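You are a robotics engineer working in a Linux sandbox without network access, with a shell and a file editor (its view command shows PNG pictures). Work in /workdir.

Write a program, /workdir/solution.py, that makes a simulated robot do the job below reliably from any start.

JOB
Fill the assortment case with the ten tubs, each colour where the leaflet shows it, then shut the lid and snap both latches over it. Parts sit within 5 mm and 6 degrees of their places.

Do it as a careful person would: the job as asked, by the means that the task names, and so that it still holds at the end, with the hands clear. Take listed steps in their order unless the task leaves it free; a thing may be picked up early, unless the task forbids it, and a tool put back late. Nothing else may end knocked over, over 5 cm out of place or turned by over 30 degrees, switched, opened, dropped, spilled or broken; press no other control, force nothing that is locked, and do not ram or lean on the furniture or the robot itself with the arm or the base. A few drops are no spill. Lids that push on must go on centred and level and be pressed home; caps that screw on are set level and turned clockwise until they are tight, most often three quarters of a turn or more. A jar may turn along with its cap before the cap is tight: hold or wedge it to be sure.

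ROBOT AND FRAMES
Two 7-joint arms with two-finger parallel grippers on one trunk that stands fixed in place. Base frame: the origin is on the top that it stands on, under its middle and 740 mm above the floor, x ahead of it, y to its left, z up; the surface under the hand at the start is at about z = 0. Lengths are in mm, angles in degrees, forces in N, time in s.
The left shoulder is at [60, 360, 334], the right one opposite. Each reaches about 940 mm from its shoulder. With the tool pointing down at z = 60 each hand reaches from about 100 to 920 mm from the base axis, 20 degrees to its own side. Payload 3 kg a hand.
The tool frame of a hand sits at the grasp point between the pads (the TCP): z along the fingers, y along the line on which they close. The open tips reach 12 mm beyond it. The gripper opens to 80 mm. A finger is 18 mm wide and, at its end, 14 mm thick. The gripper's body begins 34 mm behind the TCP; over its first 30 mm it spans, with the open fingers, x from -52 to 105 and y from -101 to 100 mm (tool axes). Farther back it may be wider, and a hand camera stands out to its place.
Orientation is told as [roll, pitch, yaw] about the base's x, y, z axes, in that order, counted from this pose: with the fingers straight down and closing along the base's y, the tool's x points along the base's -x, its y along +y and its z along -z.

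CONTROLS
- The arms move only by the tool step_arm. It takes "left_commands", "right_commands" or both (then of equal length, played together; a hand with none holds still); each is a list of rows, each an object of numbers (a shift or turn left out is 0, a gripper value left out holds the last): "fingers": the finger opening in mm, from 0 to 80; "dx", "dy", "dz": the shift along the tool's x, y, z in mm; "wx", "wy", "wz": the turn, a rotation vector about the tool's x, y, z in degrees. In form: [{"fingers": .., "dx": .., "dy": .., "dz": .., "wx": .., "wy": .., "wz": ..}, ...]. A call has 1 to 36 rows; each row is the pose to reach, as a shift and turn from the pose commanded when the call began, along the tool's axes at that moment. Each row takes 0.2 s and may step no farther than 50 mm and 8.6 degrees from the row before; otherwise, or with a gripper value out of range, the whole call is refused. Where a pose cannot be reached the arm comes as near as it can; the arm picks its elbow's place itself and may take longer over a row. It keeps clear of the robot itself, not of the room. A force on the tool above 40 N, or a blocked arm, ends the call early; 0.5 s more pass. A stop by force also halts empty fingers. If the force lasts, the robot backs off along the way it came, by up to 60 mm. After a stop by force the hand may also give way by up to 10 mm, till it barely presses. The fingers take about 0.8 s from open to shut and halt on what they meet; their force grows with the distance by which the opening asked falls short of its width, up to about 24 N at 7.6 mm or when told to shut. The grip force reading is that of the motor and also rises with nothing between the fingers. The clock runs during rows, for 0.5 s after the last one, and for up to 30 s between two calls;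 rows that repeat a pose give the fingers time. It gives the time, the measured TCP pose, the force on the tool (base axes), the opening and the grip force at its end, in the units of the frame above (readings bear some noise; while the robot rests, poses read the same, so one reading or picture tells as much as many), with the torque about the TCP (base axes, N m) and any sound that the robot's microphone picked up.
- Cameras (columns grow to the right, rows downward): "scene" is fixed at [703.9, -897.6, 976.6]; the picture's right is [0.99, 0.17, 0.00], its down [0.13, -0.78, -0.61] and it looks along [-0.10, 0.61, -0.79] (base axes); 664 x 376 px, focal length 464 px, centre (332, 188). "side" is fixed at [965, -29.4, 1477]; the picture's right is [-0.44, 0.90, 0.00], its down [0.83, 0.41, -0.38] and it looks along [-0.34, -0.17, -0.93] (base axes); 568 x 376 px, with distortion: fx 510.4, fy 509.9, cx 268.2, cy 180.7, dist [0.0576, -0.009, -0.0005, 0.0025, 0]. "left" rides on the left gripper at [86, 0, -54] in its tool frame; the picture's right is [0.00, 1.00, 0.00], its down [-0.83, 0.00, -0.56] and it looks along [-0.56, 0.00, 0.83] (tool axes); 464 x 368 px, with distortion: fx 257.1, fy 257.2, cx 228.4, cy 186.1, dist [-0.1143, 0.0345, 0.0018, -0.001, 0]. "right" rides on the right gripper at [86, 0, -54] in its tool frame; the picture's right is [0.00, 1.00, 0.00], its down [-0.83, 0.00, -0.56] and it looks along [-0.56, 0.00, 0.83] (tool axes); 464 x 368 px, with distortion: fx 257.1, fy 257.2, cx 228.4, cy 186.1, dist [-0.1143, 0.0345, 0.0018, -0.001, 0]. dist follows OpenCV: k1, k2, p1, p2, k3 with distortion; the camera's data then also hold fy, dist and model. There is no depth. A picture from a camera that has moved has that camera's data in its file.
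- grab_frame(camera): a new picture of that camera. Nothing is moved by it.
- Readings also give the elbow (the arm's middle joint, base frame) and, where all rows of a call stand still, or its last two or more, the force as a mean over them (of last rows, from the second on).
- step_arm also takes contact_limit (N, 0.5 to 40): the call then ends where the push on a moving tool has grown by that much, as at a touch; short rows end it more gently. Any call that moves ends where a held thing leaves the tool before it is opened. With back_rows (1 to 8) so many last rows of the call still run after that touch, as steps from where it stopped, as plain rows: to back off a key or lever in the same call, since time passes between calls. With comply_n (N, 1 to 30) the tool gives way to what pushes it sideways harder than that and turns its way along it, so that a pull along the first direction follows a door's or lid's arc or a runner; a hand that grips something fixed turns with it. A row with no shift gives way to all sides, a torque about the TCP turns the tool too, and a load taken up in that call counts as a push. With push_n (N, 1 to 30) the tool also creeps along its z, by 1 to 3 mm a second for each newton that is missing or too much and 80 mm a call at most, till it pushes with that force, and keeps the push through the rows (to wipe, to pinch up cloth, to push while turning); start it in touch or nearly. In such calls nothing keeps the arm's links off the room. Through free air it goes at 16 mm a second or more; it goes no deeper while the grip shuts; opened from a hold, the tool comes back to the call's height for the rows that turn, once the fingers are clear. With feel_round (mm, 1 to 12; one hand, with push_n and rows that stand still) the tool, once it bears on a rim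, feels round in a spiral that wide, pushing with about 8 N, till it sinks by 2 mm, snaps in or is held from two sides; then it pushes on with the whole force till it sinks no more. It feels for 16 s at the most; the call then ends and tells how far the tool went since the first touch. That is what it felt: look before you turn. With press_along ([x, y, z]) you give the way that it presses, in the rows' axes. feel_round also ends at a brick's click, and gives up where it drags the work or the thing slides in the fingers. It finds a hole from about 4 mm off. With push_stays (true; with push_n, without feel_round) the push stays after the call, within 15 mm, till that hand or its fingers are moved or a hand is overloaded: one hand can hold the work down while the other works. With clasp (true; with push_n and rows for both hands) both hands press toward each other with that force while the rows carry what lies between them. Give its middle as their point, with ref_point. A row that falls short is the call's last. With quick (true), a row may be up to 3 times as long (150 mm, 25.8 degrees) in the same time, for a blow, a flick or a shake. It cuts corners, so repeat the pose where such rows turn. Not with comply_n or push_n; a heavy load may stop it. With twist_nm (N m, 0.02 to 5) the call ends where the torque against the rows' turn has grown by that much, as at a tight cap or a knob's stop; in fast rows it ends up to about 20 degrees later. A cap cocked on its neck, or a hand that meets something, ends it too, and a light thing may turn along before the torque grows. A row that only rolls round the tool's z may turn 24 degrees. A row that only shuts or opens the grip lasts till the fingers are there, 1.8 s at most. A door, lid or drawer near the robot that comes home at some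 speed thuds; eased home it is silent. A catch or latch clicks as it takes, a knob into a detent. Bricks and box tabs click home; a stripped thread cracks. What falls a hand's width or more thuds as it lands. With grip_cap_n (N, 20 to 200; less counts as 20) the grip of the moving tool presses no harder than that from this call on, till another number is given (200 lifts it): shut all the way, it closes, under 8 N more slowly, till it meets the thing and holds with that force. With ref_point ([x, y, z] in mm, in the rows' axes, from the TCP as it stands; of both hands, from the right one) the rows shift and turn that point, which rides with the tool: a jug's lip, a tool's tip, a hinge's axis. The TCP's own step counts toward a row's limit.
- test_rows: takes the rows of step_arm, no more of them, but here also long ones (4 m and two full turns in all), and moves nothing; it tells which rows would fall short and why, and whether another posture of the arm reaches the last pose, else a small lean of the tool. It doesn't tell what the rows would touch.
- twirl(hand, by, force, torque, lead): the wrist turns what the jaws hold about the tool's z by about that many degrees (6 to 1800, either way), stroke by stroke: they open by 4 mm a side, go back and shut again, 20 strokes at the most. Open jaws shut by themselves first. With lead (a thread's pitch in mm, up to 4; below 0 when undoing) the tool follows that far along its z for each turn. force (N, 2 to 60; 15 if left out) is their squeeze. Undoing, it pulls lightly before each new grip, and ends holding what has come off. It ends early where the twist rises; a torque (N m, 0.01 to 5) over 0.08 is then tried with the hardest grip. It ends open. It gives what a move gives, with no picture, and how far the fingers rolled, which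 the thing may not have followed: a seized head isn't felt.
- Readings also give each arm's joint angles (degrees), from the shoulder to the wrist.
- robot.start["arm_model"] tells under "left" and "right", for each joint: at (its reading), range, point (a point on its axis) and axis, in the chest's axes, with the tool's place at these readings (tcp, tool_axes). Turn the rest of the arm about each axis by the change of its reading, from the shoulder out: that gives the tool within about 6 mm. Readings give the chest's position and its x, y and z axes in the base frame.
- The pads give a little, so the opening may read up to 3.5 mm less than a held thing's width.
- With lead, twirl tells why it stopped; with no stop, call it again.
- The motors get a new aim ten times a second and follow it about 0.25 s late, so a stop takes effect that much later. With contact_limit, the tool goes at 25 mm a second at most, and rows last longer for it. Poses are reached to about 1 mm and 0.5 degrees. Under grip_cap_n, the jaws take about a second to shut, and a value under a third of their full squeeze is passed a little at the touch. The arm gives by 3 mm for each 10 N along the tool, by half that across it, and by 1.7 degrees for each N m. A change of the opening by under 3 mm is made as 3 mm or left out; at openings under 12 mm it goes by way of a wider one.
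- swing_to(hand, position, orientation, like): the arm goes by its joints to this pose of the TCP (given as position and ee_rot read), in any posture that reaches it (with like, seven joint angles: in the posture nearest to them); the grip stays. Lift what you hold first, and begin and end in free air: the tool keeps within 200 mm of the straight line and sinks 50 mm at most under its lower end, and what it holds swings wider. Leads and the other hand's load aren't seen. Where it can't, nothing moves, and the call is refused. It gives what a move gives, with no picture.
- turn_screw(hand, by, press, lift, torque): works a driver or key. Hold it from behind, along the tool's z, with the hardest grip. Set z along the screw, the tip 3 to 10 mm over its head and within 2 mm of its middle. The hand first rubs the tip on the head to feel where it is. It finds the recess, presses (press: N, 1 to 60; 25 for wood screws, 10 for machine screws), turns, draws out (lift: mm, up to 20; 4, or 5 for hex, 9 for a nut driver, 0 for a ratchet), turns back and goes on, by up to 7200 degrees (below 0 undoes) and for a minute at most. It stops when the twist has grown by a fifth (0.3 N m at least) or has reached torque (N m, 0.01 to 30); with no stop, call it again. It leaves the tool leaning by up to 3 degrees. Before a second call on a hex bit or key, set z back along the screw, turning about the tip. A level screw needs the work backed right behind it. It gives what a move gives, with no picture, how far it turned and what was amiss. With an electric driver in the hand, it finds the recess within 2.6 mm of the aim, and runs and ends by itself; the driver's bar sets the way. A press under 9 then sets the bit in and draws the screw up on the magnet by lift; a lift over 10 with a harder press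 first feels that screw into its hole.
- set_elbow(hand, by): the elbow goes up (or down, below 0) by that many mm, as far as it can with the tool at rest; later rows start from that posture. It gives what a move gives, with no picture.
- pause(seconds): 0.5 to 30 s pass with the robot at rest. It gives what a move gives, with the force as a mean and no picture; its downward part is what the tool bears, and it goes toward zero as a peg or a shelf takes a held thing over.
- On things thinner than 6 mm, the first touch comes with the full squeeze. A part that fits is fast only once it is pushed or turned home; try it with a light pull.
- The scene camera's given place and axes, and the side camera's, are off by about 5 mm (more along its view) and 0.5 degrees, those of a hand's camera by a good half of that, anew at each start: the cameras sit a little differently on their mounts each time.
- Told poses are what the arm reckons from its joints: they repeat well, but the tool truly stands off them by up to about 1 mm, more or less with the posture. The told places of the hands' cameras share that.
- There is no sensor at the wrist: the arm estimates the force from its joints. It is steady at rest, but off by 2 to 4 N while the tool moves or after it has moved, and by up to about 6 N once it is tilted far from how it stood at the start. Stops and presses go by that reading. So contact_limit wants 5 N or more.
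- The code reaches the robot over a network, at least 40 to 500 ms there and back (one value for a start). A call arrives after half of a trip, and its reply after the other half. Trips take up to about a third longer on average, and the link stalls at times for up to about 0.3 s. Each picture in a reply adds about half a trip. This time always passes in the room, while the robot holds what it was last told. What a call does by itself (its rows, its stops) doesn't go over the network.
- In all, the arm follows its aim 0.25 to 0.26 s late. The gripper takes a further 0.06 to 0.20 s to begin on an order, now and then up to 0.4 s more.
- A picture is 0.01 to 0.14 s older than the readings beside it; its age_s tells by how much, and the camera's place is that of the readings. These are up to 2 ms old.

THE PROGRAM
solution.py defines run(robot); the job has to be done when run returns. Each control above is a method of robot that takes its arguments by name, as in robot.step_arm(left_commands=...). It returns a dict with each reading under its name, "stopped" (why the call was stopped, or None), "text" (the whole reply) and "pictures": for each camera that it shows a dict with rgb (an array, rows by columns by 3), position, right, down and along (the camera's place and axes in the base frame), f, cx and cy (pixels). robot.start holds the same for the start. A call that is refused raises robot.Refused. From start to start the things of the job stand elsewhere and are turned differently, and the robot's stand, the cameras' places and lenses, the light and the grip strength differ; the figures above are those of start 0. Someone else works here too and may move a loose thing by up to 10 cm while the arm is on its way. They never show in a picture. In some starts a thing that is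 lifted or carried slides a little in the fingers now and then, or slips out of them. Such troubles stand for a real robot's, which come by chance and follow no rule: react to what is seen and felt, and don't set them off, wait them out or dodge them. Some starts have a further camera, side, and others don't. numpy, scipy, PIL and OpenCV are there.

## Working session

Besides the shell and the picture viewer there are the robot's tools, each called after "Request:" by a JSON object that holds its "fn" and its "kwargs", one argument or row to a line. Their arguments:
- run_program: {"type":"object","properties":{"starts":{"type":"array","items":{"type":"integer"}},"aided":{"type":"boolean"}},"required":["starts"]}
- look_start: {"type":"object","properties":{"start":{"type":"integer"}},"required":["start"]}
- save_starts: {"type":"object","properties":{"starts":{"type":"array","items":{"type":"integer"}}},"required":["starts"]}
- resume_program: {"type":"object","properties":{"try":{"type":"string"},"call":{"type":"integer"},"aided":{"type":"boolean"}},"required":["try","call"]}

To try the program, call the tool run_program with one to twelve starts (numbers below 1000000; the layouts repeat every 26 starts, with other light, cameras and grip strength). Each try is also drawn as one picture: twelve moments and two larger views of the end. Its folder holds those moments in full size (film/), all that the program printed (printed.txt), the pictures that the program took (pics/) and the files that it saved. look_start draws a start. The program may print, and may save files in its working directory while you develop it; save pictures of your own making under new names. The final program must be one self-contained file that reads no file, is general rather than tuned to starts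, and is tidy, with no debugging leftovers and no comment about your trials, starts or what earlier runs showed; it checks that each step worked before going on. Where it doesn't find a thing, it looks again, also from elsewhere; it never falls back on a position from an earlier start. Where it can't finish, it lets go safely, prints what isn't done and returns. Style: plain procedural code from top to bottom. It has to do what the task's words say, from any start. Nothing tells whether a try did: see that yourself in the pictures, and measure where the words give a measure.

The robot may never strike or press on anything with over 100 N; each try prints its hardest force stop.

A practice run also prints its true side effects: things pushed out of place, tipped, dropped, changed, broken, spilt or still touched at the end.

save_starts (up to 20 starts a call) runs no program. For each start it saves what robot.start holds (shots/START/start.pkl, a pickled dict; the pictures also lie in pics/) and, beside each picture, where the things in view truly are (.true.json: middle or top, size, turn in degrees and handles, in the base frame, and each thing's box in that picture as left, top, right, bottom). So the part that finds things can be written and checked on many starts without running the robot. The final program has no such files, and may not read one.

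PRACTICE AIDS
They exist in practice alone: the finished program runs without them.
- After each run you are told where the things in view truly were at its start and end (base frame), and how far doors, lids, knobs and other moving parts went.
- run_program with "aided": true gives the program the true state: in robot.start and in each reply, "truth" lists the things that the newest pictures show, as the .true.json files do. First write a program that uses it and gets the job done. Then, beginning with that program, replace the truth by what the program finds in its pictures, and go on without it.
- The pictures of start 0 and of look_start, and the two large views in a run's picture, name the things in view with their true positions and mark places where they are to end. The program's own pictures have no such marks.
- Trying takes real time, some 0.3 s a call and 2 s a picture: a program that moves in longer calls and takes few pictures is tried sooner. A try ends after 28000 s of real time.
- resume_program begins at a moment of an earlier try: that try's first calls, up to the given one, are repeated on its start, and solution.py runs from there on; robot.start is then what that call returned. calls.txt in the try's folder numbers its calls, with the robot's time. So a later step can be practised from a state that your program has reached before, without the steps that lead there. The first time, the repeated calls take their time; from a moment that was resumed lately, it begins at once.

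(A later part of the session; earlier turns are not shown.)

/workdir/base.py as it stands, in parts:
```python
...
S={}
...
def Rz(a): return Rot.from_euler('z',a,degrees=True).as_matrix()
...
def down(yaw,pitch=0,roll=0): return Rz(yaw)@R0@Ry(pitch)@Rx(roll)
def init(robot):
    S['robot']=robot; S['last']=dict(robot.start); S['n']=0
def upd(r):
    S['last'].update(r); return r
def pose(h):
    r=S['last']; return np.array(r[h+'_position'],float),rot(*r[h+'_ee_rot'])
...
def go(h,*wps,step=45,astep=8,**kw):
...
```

View /workdir/v/t1.png

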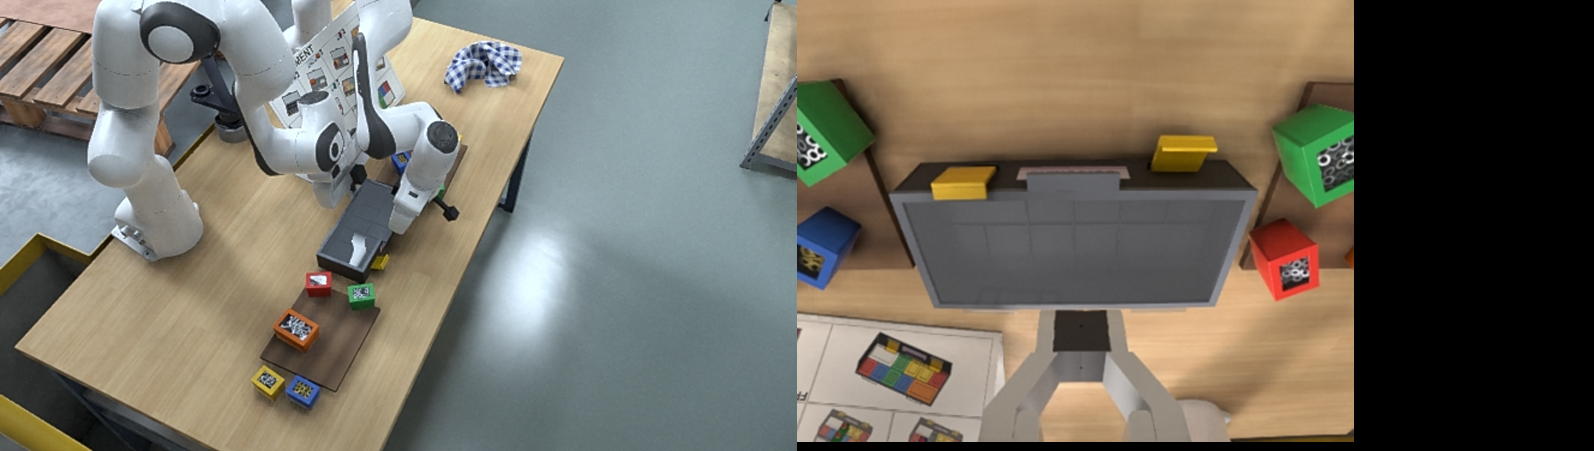

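```bash
cd /workdir; ls; echo; cat base.py; echo; cat e1.py
```

```text
base.py
cam.py
e1.py
fit0.py
fit1.py
fit2.py
mont.py
pics
runs
shots
solution.py
start0
tile.py
tr.py
v
zoom.py

import math, pickle
import numpy as np, cv2
from scipy.spatial.transform import Rotation as Rot
R0=np.diag([-1.,1,-1])
S={}
def rot(r,p,y): return Rot.from_euler('xyz',[r,p,y],degrees=True).as_matrix()@R0
def Rz(a): return Rot.from_euler('z',a,degrees=True).as_matrix()
def Ry(a): return Rot.from_euler('y',a,degrees=True).as_matrix()
def Rx(a): return Rot.from_euler('x',a,degrees=True).as_matrix()
def down(yaw,pitch=0,roll=0): return Rz(yaw)@R0@Ry(pitch)@Rx(roll)
def init(robot):
    S['robot']=robot; S['last']=dict(robot.start); S['n']=0
def upd(r):
    S['last'].update(r); return r
def pose(h):
    r=S['last']; return np.array(r[h+'_position'],float),rot(*r[h+'_ee_rot'])
def rows_for(h,wps,step=45,astep=8):
    p0,Q0=pose(h); rows=[]; p,Q=p0,Q0
    for w in wps:
        p1,Q1=np.array(w[0],float),w[1]
        rv=Rot.from_matrix(Q.T@Q1).as_rotvec()
        n=max(1,int(math.ceil(max(np.linalg.norm(p1-p)/step,np.degrees(np.linalg.norm(rv))/astep))))
        for i in range(1,n+1):
            rows.append((p+(p1-p)*i/n,Q@Rot.from_rotvec(rv*i/n).as_matrix(),w[2] if len(w)>2 else None))
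        p,Q=p1,Q1
    return rows
def go(h,*wps,step=45,astep=8,**kw):
    rows=rows_for(h,wps,step,astep)
    while rows:
        p0,Q0=pose(h); cmds=[]
        for p,Q,f in rows[:36]:
            d=Q0.T@(p-p0); w=Rot.from_matrix(Q0.T@Q).as_rotvec(degrees=True)
            c=dict(dx=float(d[0]),dy=float(d[1]),dz=float(d[2]),wx=float(w[0]),wy=float(w[1]),wz=float(w[2]))
            if f is not None: c['fingers']=float(f)
            cmds.append(c)
        rows=rows[36:]
        r=upd(S['robot'].step_arm(**{h+'_commands':cmds},**kw))
        if r['stopped']: print('STOP',r['stopped']); break
    return r
def grip(h,w,n=1,**kw):
    return upd(S['robot'].step_arm(**{h+'_commands':[dict(fingers=float(w))]*n},**kw))
def snap(cam,name):
    r=upd(S['robot'].grab_frame(camera=cam)); p=r['pictures'][cam]
    pickle.dump(dict(pic=p,truth=r.get('truth'),state={k:v for k,v in S['last'].items() if k not in('pictures','truth')}),open(name+'.pkl','wb'))
    cv2.imwrite(name+'.png',p['rgb'][...,::-1])
    return r
def show(h,tag=''):
    r=S['last']; print(tag,h,r['clock'],r[h+'_position'],r[h+'_ee_rot'],'F',r[h+'_ft_force'],'w',r[h+'_width'],r[h+'_finger_force'],'q',r[h+'_joint angles'])
CAM=np.array([86,0,-54.]); ALONG=np.array([-0.563,0,0.8265])
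def view(target,dist,yaw,pitch=0):
    Q=down(yaw,pitch); return np.array(target,float)-Q@(CAM+ALONG*dist),Q

LOG=[]
def st(tag,h='left'):
    T={t['name']:t for t in S['last']['truth']}; r=S['last']
    LOG.append(' '.join(map(str,(tag,T['case lid']['now'],'R',T['right case latch']['now'],T['assortment case']['centre'][:2],T['assortment case']['yaw'],np.round(C.T@(pose(h)[0]-O),1).tolist(),'F',r['left_ft_force'],r['right_ft_force'],r.pop('heard',''),r['stopped'] or ''))))
O=np.array([487.3,-175,0]); C=Rz(90)
def W(x,y,z): return O+C@[x,y,z]
def run(robot):
    init(robot)
    h='right'
    go('left',([560,300,350],down(0)))
    go(h,([450,-175,330],down(0)))
    def arc(a):
        roll=np.interp(a,[0,70,108],[30,10,-10]); Q=C@Rx(roll)@down(0); t=np.radians(a); w=np.interp(a,[10,60],[40,22])
        return W(0,61.5-133*np.cos(t),53+133*np.sin(t))+Q@[0,np.interp(a,[85,108],[w/2,0]),np.interp(a,[0,70,108],[-2,2,2])],Q,w
    p,Q,w=arc(108)
    go(h,(p+[0,0,60],Q,22),(p,Q)); st('start',h)
    for a0,a1 in ((105,80),(75,40),(35,15),(12,6),(4,2),(1,0),(-1,-2)):
        go(h,*[arc(a) for a in np.linspace(a0,a1,6)]); st(f'a{a1}',h)
    go(h,(pose(h)[0]+C@[0,-10,0],pose(h)[1]),(pose(h)[0]+C@[0,-30,90],pose(h)[1])); st('free',h)
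    Qb=down(0,-15); pb=W(75,61,43)-Qb@[-9,0,12]
    go(h,(W(75,90,150),Qb,0),(pb+C@[0,10,60],Qb),(pb+C@[0,10,0],Qb),(pb,Qb)); st('back',h); show(h)
    h='left'; Q=down(180,-15)
    def la(x,a): a=np.radians(a); return W(x,-62.5-31*np.sin(a)-1.5,27+31*np.cos(a))-Q@[-9,0,3]
    go(h,([620,200,300],down(-100)),([620,100,250],Q,0))
    go(h,(la(75,65)+C@[0,-5,60],Q,0),(la(75,65)+C@[0,-5,0],Q)); st('latch'); show(h)
    go(h,*[(la(75,a),Q) for a in (65,55,45,35,25,15,10)]); st('10'); snap('scene','sc')
    v=Q.T@C@[0,1,0]
    for i in range(22):
        upd(robot.step_arm(left_commands=[dict(dx=v[0],dy=v[1],dz=v[2])])); st(f'l{i}')
        if np.linalg.norm(S['last']['left_ft_force'])>32: break
    go(h,(pose(h)[0]+C@[0,-20,0],Q),(pose(h)[0]+C@[0,-30,80],Q)); st('off')
    go('right',(W(75,90,150),Qb),([400,-500,300],down(0)));st('end')
    go(h,view(W(0,-30,50),220,180,0)); snap(h,'end')
    open('log.txt','w').write('\n'.join(LOG))
```

```bash
cd /workdir; cat cam.py; echo; cat fit0.py; echo; cat fit1.py; echo; cat fit2.py; cat tr.py; cat mont.py; cat tile.py; cat zoom.py; ls runs
```

```text
import numpy as np, cv2, pickle
def proj(p,P):
    P=np.atleast_2d(np.array(P,float))-np.array(p['position'])
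    z=P@np.array(p['along']); x=P@np.array(p['right'])/z; y=P@np.array(p['down'])/z
    if p.get('dist') is not None:
        k1,k2,p1,p2,k3=p['dist']; r2=x*x+y*y; g=1+r2*(k1+r2*(k2+r2*k3))
        x,y=x*g+2*p1*x*y+p2*(r2+2*x*x),y*g+p1*(r2+2*y*y)+2*p2*x*y
    return np.stack([p['f']*x+p['cx'],p.get('fy',p['f'])*y+p['cy']],-1)
def ray(p,uv):
    K=np.array([[p['f'],0,p['cx']],[0,p.get('fy',p['f']),p['cy']],[0,0,1]])
    n=cv2.undistortPoints(np.array(uv,float).reshape(-1,1,2),K,np.array(p.get('dist',np.zeros(5)),float)).reshape(-1,2)
    return n[:,:1]*p['right']+n[:,1:]*p['down']+p['along']
def onz(p,uv,z):
    d=ray(p,uv); return p['position']+d*((z-p['position'][2])/d[:,2:])
def tri(ps,uvs):
    A=np.zeros((3,3));b=np.zeros(3)
    for p,uv in zip(ps,uvs):
        d=ray(p,uv)[0]; d/=np.linalg.norm(d); M=np.eye(3)-np.outer(d,d); A+=M; b+=M@p['position']
    return np.linalg.solve(A,b)
def L(f): return pickle.load(open(f,'rb'))
def Rz(a):
    a=np.radians(a); return np.array([[np.cos(a),-np.sin(a),0],[np.sin(a),np.cos(a),0],[0,0,1]])
def ortho(p,O,U,V,ur,vr,k=4,grid=10,gamma=0.6):
    u,v=np.meshgrid(np.arange(ur[0],ur[1],1/k),np.arange(vr[1],vr[0],-1/k))
    P=np.array(O)+u[...,None]*np.array(U)+v[...,None]*np.array(V)
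    uv=proj(p,P.reshape(-1,3)).astype(np.float32).reshape(*u.shape,2)
    im=cv2.remap(p['rgb'],uv[...,0],uv[...,1],cv2.INTER_CUBIC)
    im=((im/255.)**gamma*255).astype(np.uint8)[...,::-1].copy(); o=im.copy()
    for a in range(int(np.ceil(ur[0]/grid))*grid,ur[1],grid):
        x=int(round((a-ur[0])*k)); cv2.line(o,(x,0),(x,im.shape[0]),(255,255,0),1)
        if a%(2*grid)==0: cv2.putText(im,str(a),(x,10),0,0.4,(0,0,255),1); cv2.putText(o,str(a),(x,10),0,0.4,(0,0,255),1)
    for a in range(int(np.ceil(vr[0]/grid))*grid,vr[1],grid):
        y=int(round((vr[1]-a)*k)); cv2.line(o,(0,y),(im.shape[1],y),(255,255,0),1)
        if a%(2*grid)==0: cv2.putText(im,str(a),(0,y),0,0.4,(0,0,255),1); cv2.putText(o,str(a),(0,y),0,0.4,(0,0,255),1)
    return cv2.addWeighted(im,0.8,o,0.2,0)

from cam import *
from scipy.spatial.transform import Rotation as Rot
from scipy.optimize import least_squares
from scipy.ndimage import map_coordinates, gaussian_filter1d
def adj(p,e):
    C=np.stack([p['right'],p['down'],p['along']],1); q=dict(p)
    q['position']=p['position']+C@e[:3]; C=C@Rot.from_rotvec(e[3:],degrees=True).as_matrix()
    q['right'],q['down'],q['along']=C.T; return q
def frustum(a0,b0,a1,b1,z0,z1):
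    s=np.array([[-1,-1],[1,-1],[1,1],[-1,1]])
    return np.vstack([np.c_[s*[a0,b0],[z0]*4],np.c_[s*[a1,b1],[z1]*4]])
F=[(0,3,2,1),(4,5,6,7),(0,1,5,4),(1,2,6,5),(2,3,7,6),(3,0,4,7)]
def sil(V,eye):
    vis=[np.cross(V[f[1]]-V[f[0]],V[f[2]]-V[f[0]])@(eye-V[f[0]])>0 for f in F]
    E={(f[i],f[(i+1)%4]) for f,v in zip(F,vis) if v for i in range(4)}
    return [e for e in E if e[::-1] not in E],vis
def search(im,uv,n,r,fn):
    t=np.arange(-r-2,r+2.01,0.25); P=uv[:,None]+n[:,None]*t[None,:,None]
    pr=cv2.remap(im,P[...,0].astype(np.float32),P[...,1].astype(np.float32),cv2.INTER_CUBIC)
    g=fn(gaussian_filter1d(pr,3,axis=1,order=1)*4); g[:,:8]=0; g[:,-8:]=0
    i=g.argmax(1); k=np.arange(len(i)); a,b,c=g[k,i-1],g[k,i],g[k,np.minimum(i+1,len(t)-1)]
    return t[i]+0.125*(a-c)/np.minimum(a-2*b+c,-1e-6),b
def run(ps,model,x,free,fn,rs=(6,3,2,2),thr=8,out=None):
    x=np.array(x,float)
    for r in rs:
        obs=[]
        for p in ps:
            q=adj(p,x[:6]); V,E=model(x,q['position']); im=p['rgb'].astype(np.float32)
            I=[];J=[];T=[]
            for i,j in E:
                m=int(np.linalg.norm(V[i]-V[j])/3); t=(np.arange(m)+.5)/m; t=t[1:-1]
                I+=[i]*len(t);J+=[j]*len(t);T+=list(t)
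            I,J,T=np.array(I),np.array(J),np.array(T)[:,None]
            P=V[I]*(1-T)+V[J]*T; uv=proj(q,P); d=proj(q,P+(V[J]-V[I])*1e-3)-uv; d/=np.linalg.norm(d,axis=1)[:,None]
            n=np.c_[-d[:,1],d[:,0]]
            o,g=search(im,uv,n,r,fn)
            ok=(g>thr)&(uv[:,0]>5)&(uv[:,0]<458)&(uv[:,1]>5)&(uv[:,1]<362)&((uv[:,1]<255)|(abs(uv[:,0]-232)<85))
            obs.append((p,I[ok],J[ok],T[ok],(uv+n*o[:,None])[ok],n[ok]))
        def res(y):
            z=x.copy(); z[free]=y; V=model(z,np.zeros(3))[0]
            return np.concatenate([((proj(adj(p,z[:6]),V[I]*(1-T)+V[J]*T)-uv)*n).sum(1) for p,I,J,T,uv,n in obs if len(I)])
        s=least_squares(res,x[free],loss='cauchy',f_scale=r/6); x[free]=s.x
    print(np.round(x,2),'med',np.median(abs(s.fun)),len(s.fun))
    if out:
        ims=[]
        for p,I,J,T,uv,n in obs:
            im=cv2.resize(p['rgb'][...,::-1],None,fx=2,fy=2); V=model(x,np.zeros(3))[0]
            if len(I):
              for u in proj(adj(p,x[:6]),V[I]*(1-T)+V[J]*T): cv2.circle(im,tuple(np.round(u*2+.5).astype(int)),1,(255,0,255),-1)
            ims.append(im)
        cv2.imwrite(out,np.vstack([np.hstack(ims[:2]),np.hstack(ims[2:4])]))
    return x
if __name__=='__main__':
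    np.set_printoptions(suppress=True,linewidth=200)
    D='runs/005_start21/'; ps=[L(D+f'c{i}.pkl')['pic'] for i in range(12)]
    def model(x,eye):
        V=frustum(x[9],x[10],x[9],x[10],x[11],x[12])@Rz(x[8]).T+[x[6],x[7],0]
        return V,sil(V,eye)[0]
    x=run(ps,model,[0]*6+[487,-175,90,126.5,59.5,0,51],list(range(13)),lambda g:g.mean(2))
    for pair in ((3,5),(0,4),(3,6),(0,3,5)):
        y=x.copy(); y[:6]=0; run([ps[i] for i in pair],model,y,list(range(9)),lambda g:g.mean(2))
    e=x[:6]; np.save('v/e21.npy',x)
    def lid(y,eye):
        a=np.radians(y[11]); B=np.array([[1,0,0],[0,-np.cos(a),np.sin(a)],[0,-np.sin(a),-np.cos(a)]]).T
        V=frustum(y[6],(y[8]-y[7])/2,y[6],(y[8]-y[7])/2,y[9],y[10])+[0,(y[8]+y[7])/2,0]
        V=(V@B.T+[0,61.5,53])@Rz(x[8]).T+[x[6],x[7],0]
        return V,sil(V,eye)[0]
    run(ps[:9],lid,list(e)+[126.5,2,121,-1.5,1.5,108],list(range(6,12)),lambda g:g.mean(2))
    def tub(y,eye):
        V=frustum(*y[9:15])@Rz(y[8]).T+[y[6],y[7],0]
        return V,sil(V,eye)[0]
    def win(y,eye):
        V=frustum(y[9],y[10],y[9],y[10],0,y[11])@Rz(y[8]).T+[y[6],y[7],0]
        return V,[(4,5),(5,6),(6,7),(7,4)]
    ts=[L(D+f't{i}.pkl')['pic'] for i in range(8)]
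    mag=lambda g:np.linalg.norm(g,axis=2)
    y=run(ts[:4],tub,list(e)+[480,-480,173,38,25,40.5,27.5,12,56],list(range(6,15)),mag,rs=(3,2,2))
    run(ts[:4],win,list(y[:9])+[32,19,56],list(range(6,12)),lambda g:g[...,0]-g[...,2],rs=(3,2,2))
    y=run(ts[4:],tub,list(e)+[567,-350,-56,18,25,20,27.5,12,56],list(range(6,15)),mag,rs=(3,2,2),out='v/t1.png')
    run(ts[4:],win,list(y[:9])+[11,19,56],list(range(6,12)),lambda g:g[...,1]-g[...,0],rs=(3,2,2))
    O=np.array([x[6],x[7],0]);R=Rz(x[8]);Z=np.array([0,0,1.])
    a=ortho(adj(ps[6],e),O+51*Z,R[:,0],R[:,1],(-140,140),(-90,70),k=5)
    b=ortho(adj(ps[6],e),O+3*Z,R[:,0],R[:,1],(-140,140),(-70,70),k=5)
    cv2.imwrite('v/t2.png',np.vstack([a,b]))

from fit0 import *
np.set_printoptions(suppress=True,linewidth=200)
D='runs/005_start21/'
for gam in (1,2.2):
    def LL(n):
        p=L(D+n+'.pkl')['pic']; p['rgb']=((p['rgb']/255.)**gam*255).astype(np.float32); return p
    ps=[LL(f'c{i}') for i in range(12)]
    def model(x,eye):
        V=frustum(x[9],x[10],x[9],x[10],x[11],x[12])@Rz(x[8]).T+[x[6],x[7],0]
        return V,sil(V,eye)[0]
    x=run(ps,model,[0]*6+[487,-175,90,126.5,59.5,0,51],[0,1,2,3,4,5,6,7,8,9,10,12],lambda g:g.mean(2),thr=4)
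    e=x[:6]
    def lid(y,eye):
        a=np.radians(y[11]); B=np.array([[1,0,0],[0,-np.cos(a),np.sin(a)],[0,-np.sin(a),-np.cos(a)]]).T
        V=frustum(y[6],(y[8]-y[7])/2,y[6],(y[8]-y[7])/2,y[9],y[10])+[0,(y[8]+y[7])/2,0]
        V=(V@B.T+[0,61.5,53])@Rz(x[8]).T+[x[6],x[7],0]
        return V,sil(V,eye)[0]
    run(ps[:9],lid,list(e)+[126.5,2,121,-1.5,1.5,108],list(range(6,12)),lambda g:g.mean(2),thr=4)
    def tub(y,eye):
        V=frustum(*y[9:15])@Rz(y[8]).T+[y[6],y[7],0]
        return V,sil(V,eye)[0]
    def win(y,eye):
        V=frustum(y[9],y[10],y[9],y[10],0,y[11])@Rz(y[8]).T+[y[6],y[7],0]
        return V,[(4,5),(5,6),(6,7),(7,4)]
    ts=[LL(f't{i}') for i in range(8)]
    mag=lambda g:np.linalg.norm(g,axis=2)
    y=run(ts[:4],tub,list(e)+[480,-480,173,38,25,40.5,27.5,12,56],list(range(6,13)),mag,rs=(3,2,2),thr=4)
    run(ts[:4],win,list(y[:9])+[32,19,56],list(range(6,12)),lambda g:g[...,0]-g[...,2],rs=(3,2,2),thr=4)
    y=run(ts[4:],tub,list(e)+[567,-350,-56,18,25,20,27.5,12,56],list(range(6,13)),mag,rs=(3,2,2),thr=4)
    run(ts[4:],win,list(y[:9])+[11,19,56],list(range(6,12)),lambda g:g[...,1]-g[...,0],rs=(3,2,2),thr=4)
ps=[adj(L(D+f'c{i}.pkl')['pic'],e) for i in range(12)]
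O=np.array([x[6],x[7],0]);R=Rz(x[8]);Z=np.array([0,0,1.])
ims=[ortho(ps[i],O+R[:,0]*xx,R[:,1],Z,(-100,-50),(10,60),k=8) for i,xx in ((11,-57),(11,57),(10,93),(3,-93))]
ims2=[ortho(ps[i],O+R[:,1]*yy,R[:,0],Z,(-100,-50),(10,60),k=8) for i,yy in ((9,-90),(8,-90),(9,-60),(8,-86))]
cv2.imwrite('v/t2.png',np.vstack([np.hstack(ims),np.hstack(ims2)]))
np.save('v/e21.npy',x)

from fit0 import *
from base import rot
np.set_printoptions(suppress=True,linewidth=200,precision=2)
D='runs/006_start21/'; e=np.load('v/e21.npy')[:6]
ims=[]
for n,big,ch in ((0,1,0),(2,0,0),(3,0,0),(5,0,0),(7,0,2),(8,0,1)):
    d=L(D+f'held{n}.pkl'); p=adj(d['pic'],e); st=d['state']; P=np.array(st['right_position']); Q=rot(*st['right_ee_rot'])
    a=40.5 if big else 20
    V=frustum(a-2.3,24.3,a,27.5,-44,0); W=frustum(0,0,a-8,17.5,0,0)[4:]
    B=np.diag([1.,-1,-1]) if big else np.array([[0,1,0],[1,0,0],[0,0,-1.]])
    im=cv2.resize(p['rgb'][...,::-1],None,fx=3,fy=3,interpolation=cv2.INTER_CUBIC)
    for X in (V[:4],V[4:],W):
        uv=proj(p,(X@B.T+[0,0,1])@Q.T+P); cv2.polylines(im,[np.round((uv*3+1)*16).astype(np.int32)],True,(255,255,0),1,cv2.LINE_AA,4)
    ims.append(im[400:,380:1010])
    t=[t for t in d['truth'] if 'tub' in t['name'] and t['centre'][2]>150][0]
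    print(n,t['name'],Q.T@(np.array(t['centre'])-P),t['yaw'],t['tilt'])
cv2.imwrite('v/t1.png',cv2.resize(np.vstack([np.hstack(ims[:3]),np.hstack(ims[3:])]),None,fx=.75,fy=.75,interpolation=cv2.INTER_AREA))
d=L(D+'h0.pkl'); st=d['state']; p=d['pic']; P=np.array(st['right_position']); Q=rot(*st['right_ee_rot'])
a=ortho(p,P,Q[:,0],-Q[:,2],(-120,140),(-30,230),k=3,gamma=1)
d=L(D+'h1.pkl'); st=d['state']; p=d['pic']; P=np.array(st['right_position']); Q=rot(*st['right_ee_rot'])
b=ortho(p,P,Q[:,1],-Q[:,2],(-130,130),(-30,230),k=3,gamma=1)
cv2.imwrite('v/t2.png',np.hstack([a,b]))
import json,glob,pickle
def truth(s):
    out=[]
    for f in sorted(glob.glob(f'shots/{s}/pics/*.true.json')):
        for t in json.load(open(f))['things']:
            if not any(o['name']==t['name'] and o['centre']==t['centre'] for o in out): out.append(t)
    return out
if __name__=='__main__':
  for s in range(28):
    T=truth(s); st=pickle.load(open(f'shots/{s}/start.pkl','rb'))
    c=[t for t in T if t['name']=='assortment case']; l=[t for t in T if 'leaflet' in t['name']]; lid=[t for t in T if 'lid' in t['name']]
    tubs=[t for t in T if t['name'].endswith('tub')]
    print(s,'case',c and (c[0]['centre'][:2],c[0]['yaw'],c[0]['size']),'lid',lid and lid[0]['now'],'leaf',l and (l[0]['centre'][:2],l[0]['yaw']),len(tubs),'tilt',[(t['name'][:3],t['tilt']) for t in tubs if t['tilt']], 'side' in st['pictures'])
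    print('    x',min(t['centre'][0] for t in tubs),max(t['centre'][0] for t in tubs),'y',min(t['centre'][1] for t in tubs),max(t['centre'][1] for t in tubs),[t['name'] for t in T if not any(k in t['name'] for k in ('tub','case','leaflet'))], st['left_position'],st['right_position'])
import pickle,sys,cv2,numpy as np
def load(s): return pickle.load(open(f'shots/{s}/start.pkl','rb'))
if __name__=='__main__':
    for g in range(0,28,6):
        ims=[]
        for s in range(g,g+6):
            try: im=load(s)['pictures']['scene']['rgb']
            except Exception as e: im=np.zeros((376,664,3),np.uint8)
            c=np.zeros((400,700,3),np.uint8); h,w=im.shape[:2]; c[:min(h,400),:min(w,700)]=im[:400,:700]
            cv2.putText(c,str(s),(5,25),0,0.8,(255,255,0),2)
            ims.append(c)
        m=np.vstack([np.hstack(ims[i:i+2]) for i in (0,2,4)])
        cv2.imwrite(f'v/m{g}.png',m[...,::-1])
import sys,cv2,numpy as np
out,k,cols=sys.argv[1],float(sys.argv[2]),int(sys.argv[3])
ims=[cv2.imread(f) for f in sys.argv[4:]]
ims=[cv2.resize(i,None,fx=k,fy=k,interpolation=cv2.INTER_CUBIC if k>=1 else cv2.INTER_AREA) for i in ims]
H=max(i.shape[0] for i in ims);W=max(i.shape[1] for i in ims)
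rows=(len(ims)+cols-1)//cols
m=np.zeros((H*rows,W*cols,3),np.uint8)
for n,i in enumerate(ims): m[n//cols*H:n//cols*H+i.shape[0],n%cols*W:n%cols*W+i.shape[1]]=i
cv2.imwrite(out,m)
import sys,cv2
src,x0,y0,x1,y1,k,out=sys.argv[1],*map(int,sys.argv[2:7]),sys.argv[7]
im=cv2.imread(src)[y0:y1,x0:x1]
cv2.imwrite(out,cv2.resize(im,None,fx=k,fy=k,interpolation=cv2.INTER_CUBIC))
003_start22
004_start0
005_start21
006_start21
007_start21
008_start21
008_start47
008_start73
009_start21
009_start47
```

```bash
cd /workdir; cat runs/009_start21/log.txt | cut -c1-200; ls runs/009_start21 runs/009_start21/pics | head -40; cat runs/009_start21/calls.txt | cut -c1-160 | head -40
```

```text
start 108.0 R 65.0 [490.0, -175.0] 90.0 [0.1, 101.7, 177.2] F [1.2, -0.1, 0.1] [0.1, -0.1, -1.0]  
a80 88.4 R 65.0 [490.0, -175.0] 90.0 [-0.3, 49.3, 182.1] F [1.2, -0.1, 0.4] [-1.0, -0.5, -0.1]  
a40 40.5 R 65.0 [490.0, -175.0] 90.0 [0.5, -26.4, 143.6] F [1.0, -0.1, 0.5] [-0.5, -1.9, 0.4]  
a15 16.1 R 65.0 [490.0, -175.0] 90.0 [0.1, -50.2, 96.9] F [1.1, -0.2, 0.6] [-0.3, -2.3, 0.6]  
a6 6.6 R 65.0 [490.0, -175.0] 90.0 [-0.2, -53.9, 77.6] F [1.1, -0.2, 0.6] [1.8, -1.3, 0.6]  
a2 2.7 R 65.0 [490.0, -175.0] 90.0 [0.1, -54.8, 69.0] F [1.1, -0.2, 0.7] [1.0, -0.7, 1.6]  
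a0 0.7 R 65.0 [490.0, -175.0] 90.0 [0.2, -55.5, 65.1] F [1.1, -0.1, 0.6] [0.5, -0.8, -0.2]  
a-2 -0.0 R 65.0 [490.0, -175.0] 90.0 [-0.1, -54.9, 59.5] F [1.1, -0.2, 0.7] [-0.2, -1.1, 0.1]  
free -0.0 R 65.0 [490.0, -175.0] 90.0 [0.4, -84.5, 150.2] F [1.2, -0.3, 0.7] [-0.6, -1.6, -0.2]  
back -0.0 R 65.0 [490.0, -175.0] 90.0 [75.9, 73.2, 52.0] F [1.6, 0.3, 0.5] [-0.3, -0.4, -1.7]  
latch -0.0 R 65.0 [490.0, -175.0] 90.0 [74.2, -107.3, 41.3] F [0.4, -0.4, 0.6] [-0.3, -1.0, -2.2]  
10 -0.0 R 7.4 [490.0, -175.0] 90.0 [75.7, -78.0, 57.3] F [1.5, 0.0, 1.3] [-0.3, -1.1, -2.0]  
l0 -0.0 R 6.9 [489.0, -175.0] 90.0 [76.4, -77.1, 57.3] F [3.5, 0.1, 1.4] [-0.4, -1.2, -2.0]  
l1 -0.0 R 6.9 [489.0, -175.0] 91.0 [75.7, -76.3, 57.3] F [3.8, 0.2, 1.7] [-0.9, -1.1, -2.0]  
l2 -0.0 R 6.8 [489.0, -175.0] 91.0 [76.0, -75.9, 57.5] F [4.6, -0.1, 1.8] [-2.7, -1.1, -1.8]  
l3 -0.0 R 6.5 [488.0, -174.0] 91.0 [76.6, -75.3, 57.7] F [6.7, 0.0, 1.6] [-4.2, -1.3, -1.9]  
l4 -0.0 R 6.5 [488.0, -174.0] 91.0 [76.6, -75.3, 57.8] F [6.6, 0.0, 1.5] [-4.2, -1.4, -2.0]  
l5 -0.0 R 6.3 [488.0, -174.0] 91.0 [76.6, -74.7, 57.8] F [8.3, 0.0, 1.2] [-5.7, -1.3, -2.2]  
l6 -0.0 R 6.1 [488.0, -174.0] 91.0 [76.9, -74.5, 57.8] F [9.4, -0.1, 1.3] [-6.9, -1.3, -1.9]  
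l7 -0.0 R 6.0 [488.0, -174.0] 91.0 [77.1, -74.3, 58.0] F [10.7, -0.3, 1.3] [-7.7, -1.6, -1.9]  
l8 -0.0 R 5.8 [487.0, -174.0] 91.0 [77.1, -73.5, 58.8] F [12.3, -0.2, 0.9] [-9.4, -1.4, -1.9]  
l9 -0.0 R 5.7 [487.0, -174.0] 91.0 [76.8, -72.7, 58.9] F [13.3, -0.2, 1.2] [-10.5, -1.5, -1.7]  
l10 -0.0 R 5.7 [487.0, -174.0] 91.0 [76.7, -72.3, 59.1] F [14.0, 0.2, 0.8] [-11.1, -1.6, -1.7]  
l11 -0.0 R 5.6 [487.0, -174.0] 91.0 [77.7, -71.9, 58.7] F [14.9, -0.2, 0.4] [-11.5, -1.4, -2.2]  
l12 -0.0 R 5.6 [486.0, -174.0] 91.0 [77.3, -71.4, 58.6] F [15.8, -0.3, 0.3] [-12.8, -1.4, -2.0]  
l13 -0.0 R 5.6 [486.0, -174.0] 91.0 [77.6, -70.7, 58.6] F [17.9, 0.0, 0.3] [-14.5, -1.4, -2.1]  
l14 -0.0 R 5.5 [486.0, -174.0] 91.0 [77.7, -69.9, 59.4] F [18.8, 0.2, 0.8] [-15.6, -1.8, -2.3]  
l15 -0.0 R 5.5 [486.0, -174.0] 91.0 [78.2, -69.6, 59.8] F [19.2, 0.5, 0.9] [-16.2, -1.8, -2.5]  
l16 -0.0 R 5.5 [485.0, -174.0] 91.0 [78.7, -69.0, 59.3] F [20.9, -0.1, 1.3] [-17.3, -1.9, -2.3]  
l17 -0.0 R 5.4 [485.0, -174.0] 91.0 [78.8, -68.3, 60.2] F [21.9, 0.0, 1.6] [-19.1, -2.3, -2.5]  
l18 -0.0 R 5.4 [485.0, -174.0] 91.0 [78.0, -67.9, 60.3] F [22.0, 0.3, 1.6] [-19.4, -2.2, -2.8]  
l19 -0.0 R 5.4 [484.0, -174.0] 92.0 [78.4, -67.5, 60.0] F [22.8, 0.0, 1.6] [-20.2, -2.3, -2.8]  
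l20 -0.0 R 5.4 [484.0, -174.0] 92.0 [78.2, -66.5, 60.4] F [24.7, 0.2, 1.6] [-21.4, -2.0, -2.9]  
l21 -0.0 R 5.4 [484.0, -174.0] 92.0 [78.7, -66.0, 60.6] F [26.1, 0.1, 1.4] [-22.8, -2.0, -3.2]  
off -0.0 R 7.2 [489.0, -173.0] 90.0 [74.8, -86.5, 136.2] F [1.8, 0.2, 1.3] [-0.3, -0.6, -1.2]  
end -0.0 R 7.2 [489.0, -173.0] 90.0 [75.0, -86.7, 136.0] F [2.1, 0.0, 1.1] [1.2, -1.6, -0.6]  
runs/009_start21:
calls.txt
end.pkl
end.png
film
film.png
log.txt
pics
printed.txt
sc.pkl
sc.png
solution.py

runs/009_start21/pics:
000_left.json
000_left.png
000_right.json
000_right.png
000_scene.json
000_scene.png
000_side.json
000_side.png
021_scene.json
021_scene.png
051_left.json
051_left.png
1 2.7 s step_arm
2 4.5 s step_arm
3 7.9 s step_arm
4 9.7 s step_arm
5 11.9 s step_arm
6 13.7 s step_arm
7 15.5 s step_arm
8 17.2 s step_arm
9 19.0 s step_arm
10 20.8 s step_arm
11 22.2 s step_arm
12 26.2 s step_arm
13 32.3 s step_arm
14 34.5 s step_arm
15 36.5 s step_arm
16 36.5 s grab_frame
17 37.4 s step_arm
18 38.1 s step_arm
19 38.9 s step_arm
20 39.7 s step_arm
21 40.5 s step_arm
22 41.2 s step_arm
23 42.0 s step_arm
24 42.8 s step_arm
25 43.6 s step_arm
26 44.4 s step_arm
27 45.1 s step_arm
28 45.9 s step_arm
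29 46.7 s step_arm
30 47.5 s step_arm
31 48.2 s step_arm
32 49.0 s step_arm
33 49.8 s step_arm
34 50.6 s step_arm
35 51.4 s step_arm
36 52.2 s step_arm
37 53.0 s step_arm
38 53.7 s step_arm
39 55.0 s step_arm
40 58.2 s step_arm
```

View /workdir/runs/009_start21/film.png

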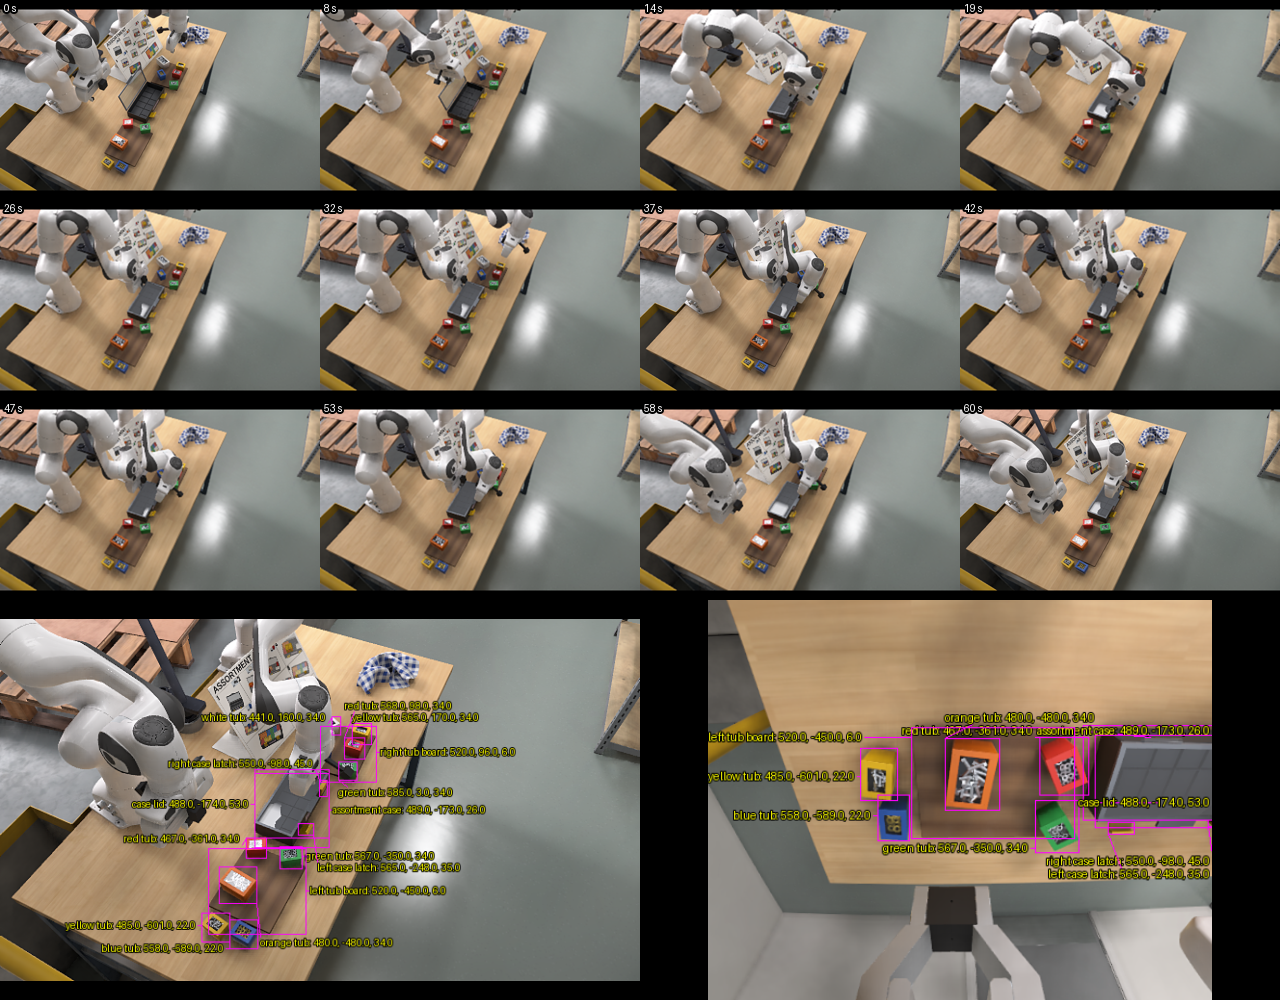

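```bash
cd /workdir; cat > e2.py <<'EOF'

LOG=[]
def st(tag,h='left'):
    T={t['name']:t for t in S['last']['truth']}; r=S['last']
    LOG.append(' '.join(map(str,(tag,T['case lid']['now'],'R',T['right case latch']['now'],T['assortment case']['centre'][:2],T['assortment case']['yaw'],np.round(C.T@(pose(h)[0]-O),1).tolist(),'F',r['left_ft_force'],r['right_ft_force'],r.pop('heard',''),r['stopped'] or ''))))
O=np.array([487.3,-175,0]); C=Rz(90)
def W(x,y,z): return O+C@[x,y,z]
def run(robot):
    init(robot)
    h='left'; Q=down(180,-2)
    go(h,(W(75,-90,62),pose(h)[1]),(W(75,-90,62),Q),(W(75,-79,62),Q)); st('in')
    v=Q.T@C@[0,2,0]
    for i in range(22):
        upd(robot.step_arm(left_commands=[dict(dx=v[0],dy=v[1],dz=v[2])])); st(f'l{i}')
        if np.linalg.norm(S['last']['left_ft_force'])>35 or S['last']['stopped']: break
    go(h,(pose(h)[0]+C@[0,-25,0],Q),(pose(h)[0]+C@[0,-35,80],Q)); st('off')
    go('right',(W(75,90,150),down(0,-15)),([400,-500,300],down(0)));st('end')
    open('log.txt','w').write('\n'.join(LOG))
EOF
cat base.py e2.py > solution.py
```

```text
(no output)
```

Request:
{"fn": "resume_program", "kwargs": {
  "try": "009_start21",
  "call": 15,
  "aided": true
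}}

```text
start 21: the program ran to its end; ended at 58 s after 21 calls; force stops 0; side effects: none; picture: runs/010_start21/film.png
truly, at the start (base frame, mm): assortment case middle [490.0, -175.0, 26.0], turned 90.0 degrees; red tub middle [467.0, -361.0, 34.0], turned 118.0 degrees; yellow tub middle [485.0, -601.0, 22.0], turned -100.0 degrees; yellow tub middle [565.0, 170.0, 34.0], turned 92.0 degrees; green tub middle [567.0, -350.0, 34.0], turned -56.0 degrees; white tub middle [441.0, 160.0, 34.0], turned -27.0 degrees; orange tub middle [480.0, -480.0, 34.0], turned 173.0 degrees; blue tub middle [558.0, -589.0, 22.0], turned -94.0 degrees; green tub middle [585.0, 3.0, 34.0], turned 114.0 degrees; blue tub middle [481.0, 50.0, 34.0], turned 51.0 degrees; red tub middle [568.0, 98.0, 34.0], turned 92.0 degrees; right case latch middle [565.0, -100.0, 35.0], turned to 65.0 degrees (shut 0.0, open 65.0); right tub board middle [520.0, 96.0, 6.0], turned 92.0 degrees; case lid middle [406.0, -175.0, 113.0], turned to 108.0 degrees (shut 0.0, open 108.0); left tub board middle [520.0, -450.0, 6.0], turned 90.0 degrees; left case latch middle [565.0, -250.0, 35.0], turned to 65.0 degrees (shut 0.0, open 65.0)
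truly, at the end (base frame, mm): assortment case middle [488.0, -173.0, 26.0], turned 89.0 degrees; red tub middle [467.0, -361.0, 34.0], turned 118.0 degrees; yellow tub middle [485.0, -601.0, 22.0], turned -100.0 degrees; yellow tub middle [565.0, 170.0, 34.0], turned 92.0 degrees; green tub middle [567.0, -350.0, 34.0], turned -56.0 degrees; white tub middle [441.0, 160.0, 34.0], turned -27.0 degrees; orange tub middle [480.0, -480.0, 34.0], turned 173.0 degrees; blue tub middle [558.0, -589.0, 22.0], turned -94.0 degrees; green tub middle [585.0, 3.0, 34.0], turned 114.0 degrees; blue tub middle [481.0, 50.0, 34.0], turned 51.0 degrees; red tub middle [568.0, 98.0, 34.0], turned 92.0 degrees; right case latch middle [548.0, -99.0, 45.0], turned to -0.0 degrees (shut 0.0, open 65.0); case lid middle [487.0, -173.0, 53.0], turned to -0.0 degrees (shut 0.0, open 108.0); left case latch middle [562.0, -249.0, 35.0], turned to 65.0 degrees (shut 0.0, open 65.0); right tub board middle [520.0, 96.0, 6.0], turned 92.0 degrees; left tub board middle [520.0, -450.0, 6.0], turned 90.0 degrees
truly, parts that move: right case latch turns from 0 (shut) to 65 (open) degrees: 65 at the start, -0 to 65 on the way, -0 at the end; case lid turns from 0 (shut) to 108 (open) degrees: 108 at the start, -0 to 108 on the way, -0 at the end; left case latch turns from 0 (shut) to 65 (open) degrees: 65 at the start, 65 to 65 on the way, 65 at the end
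```

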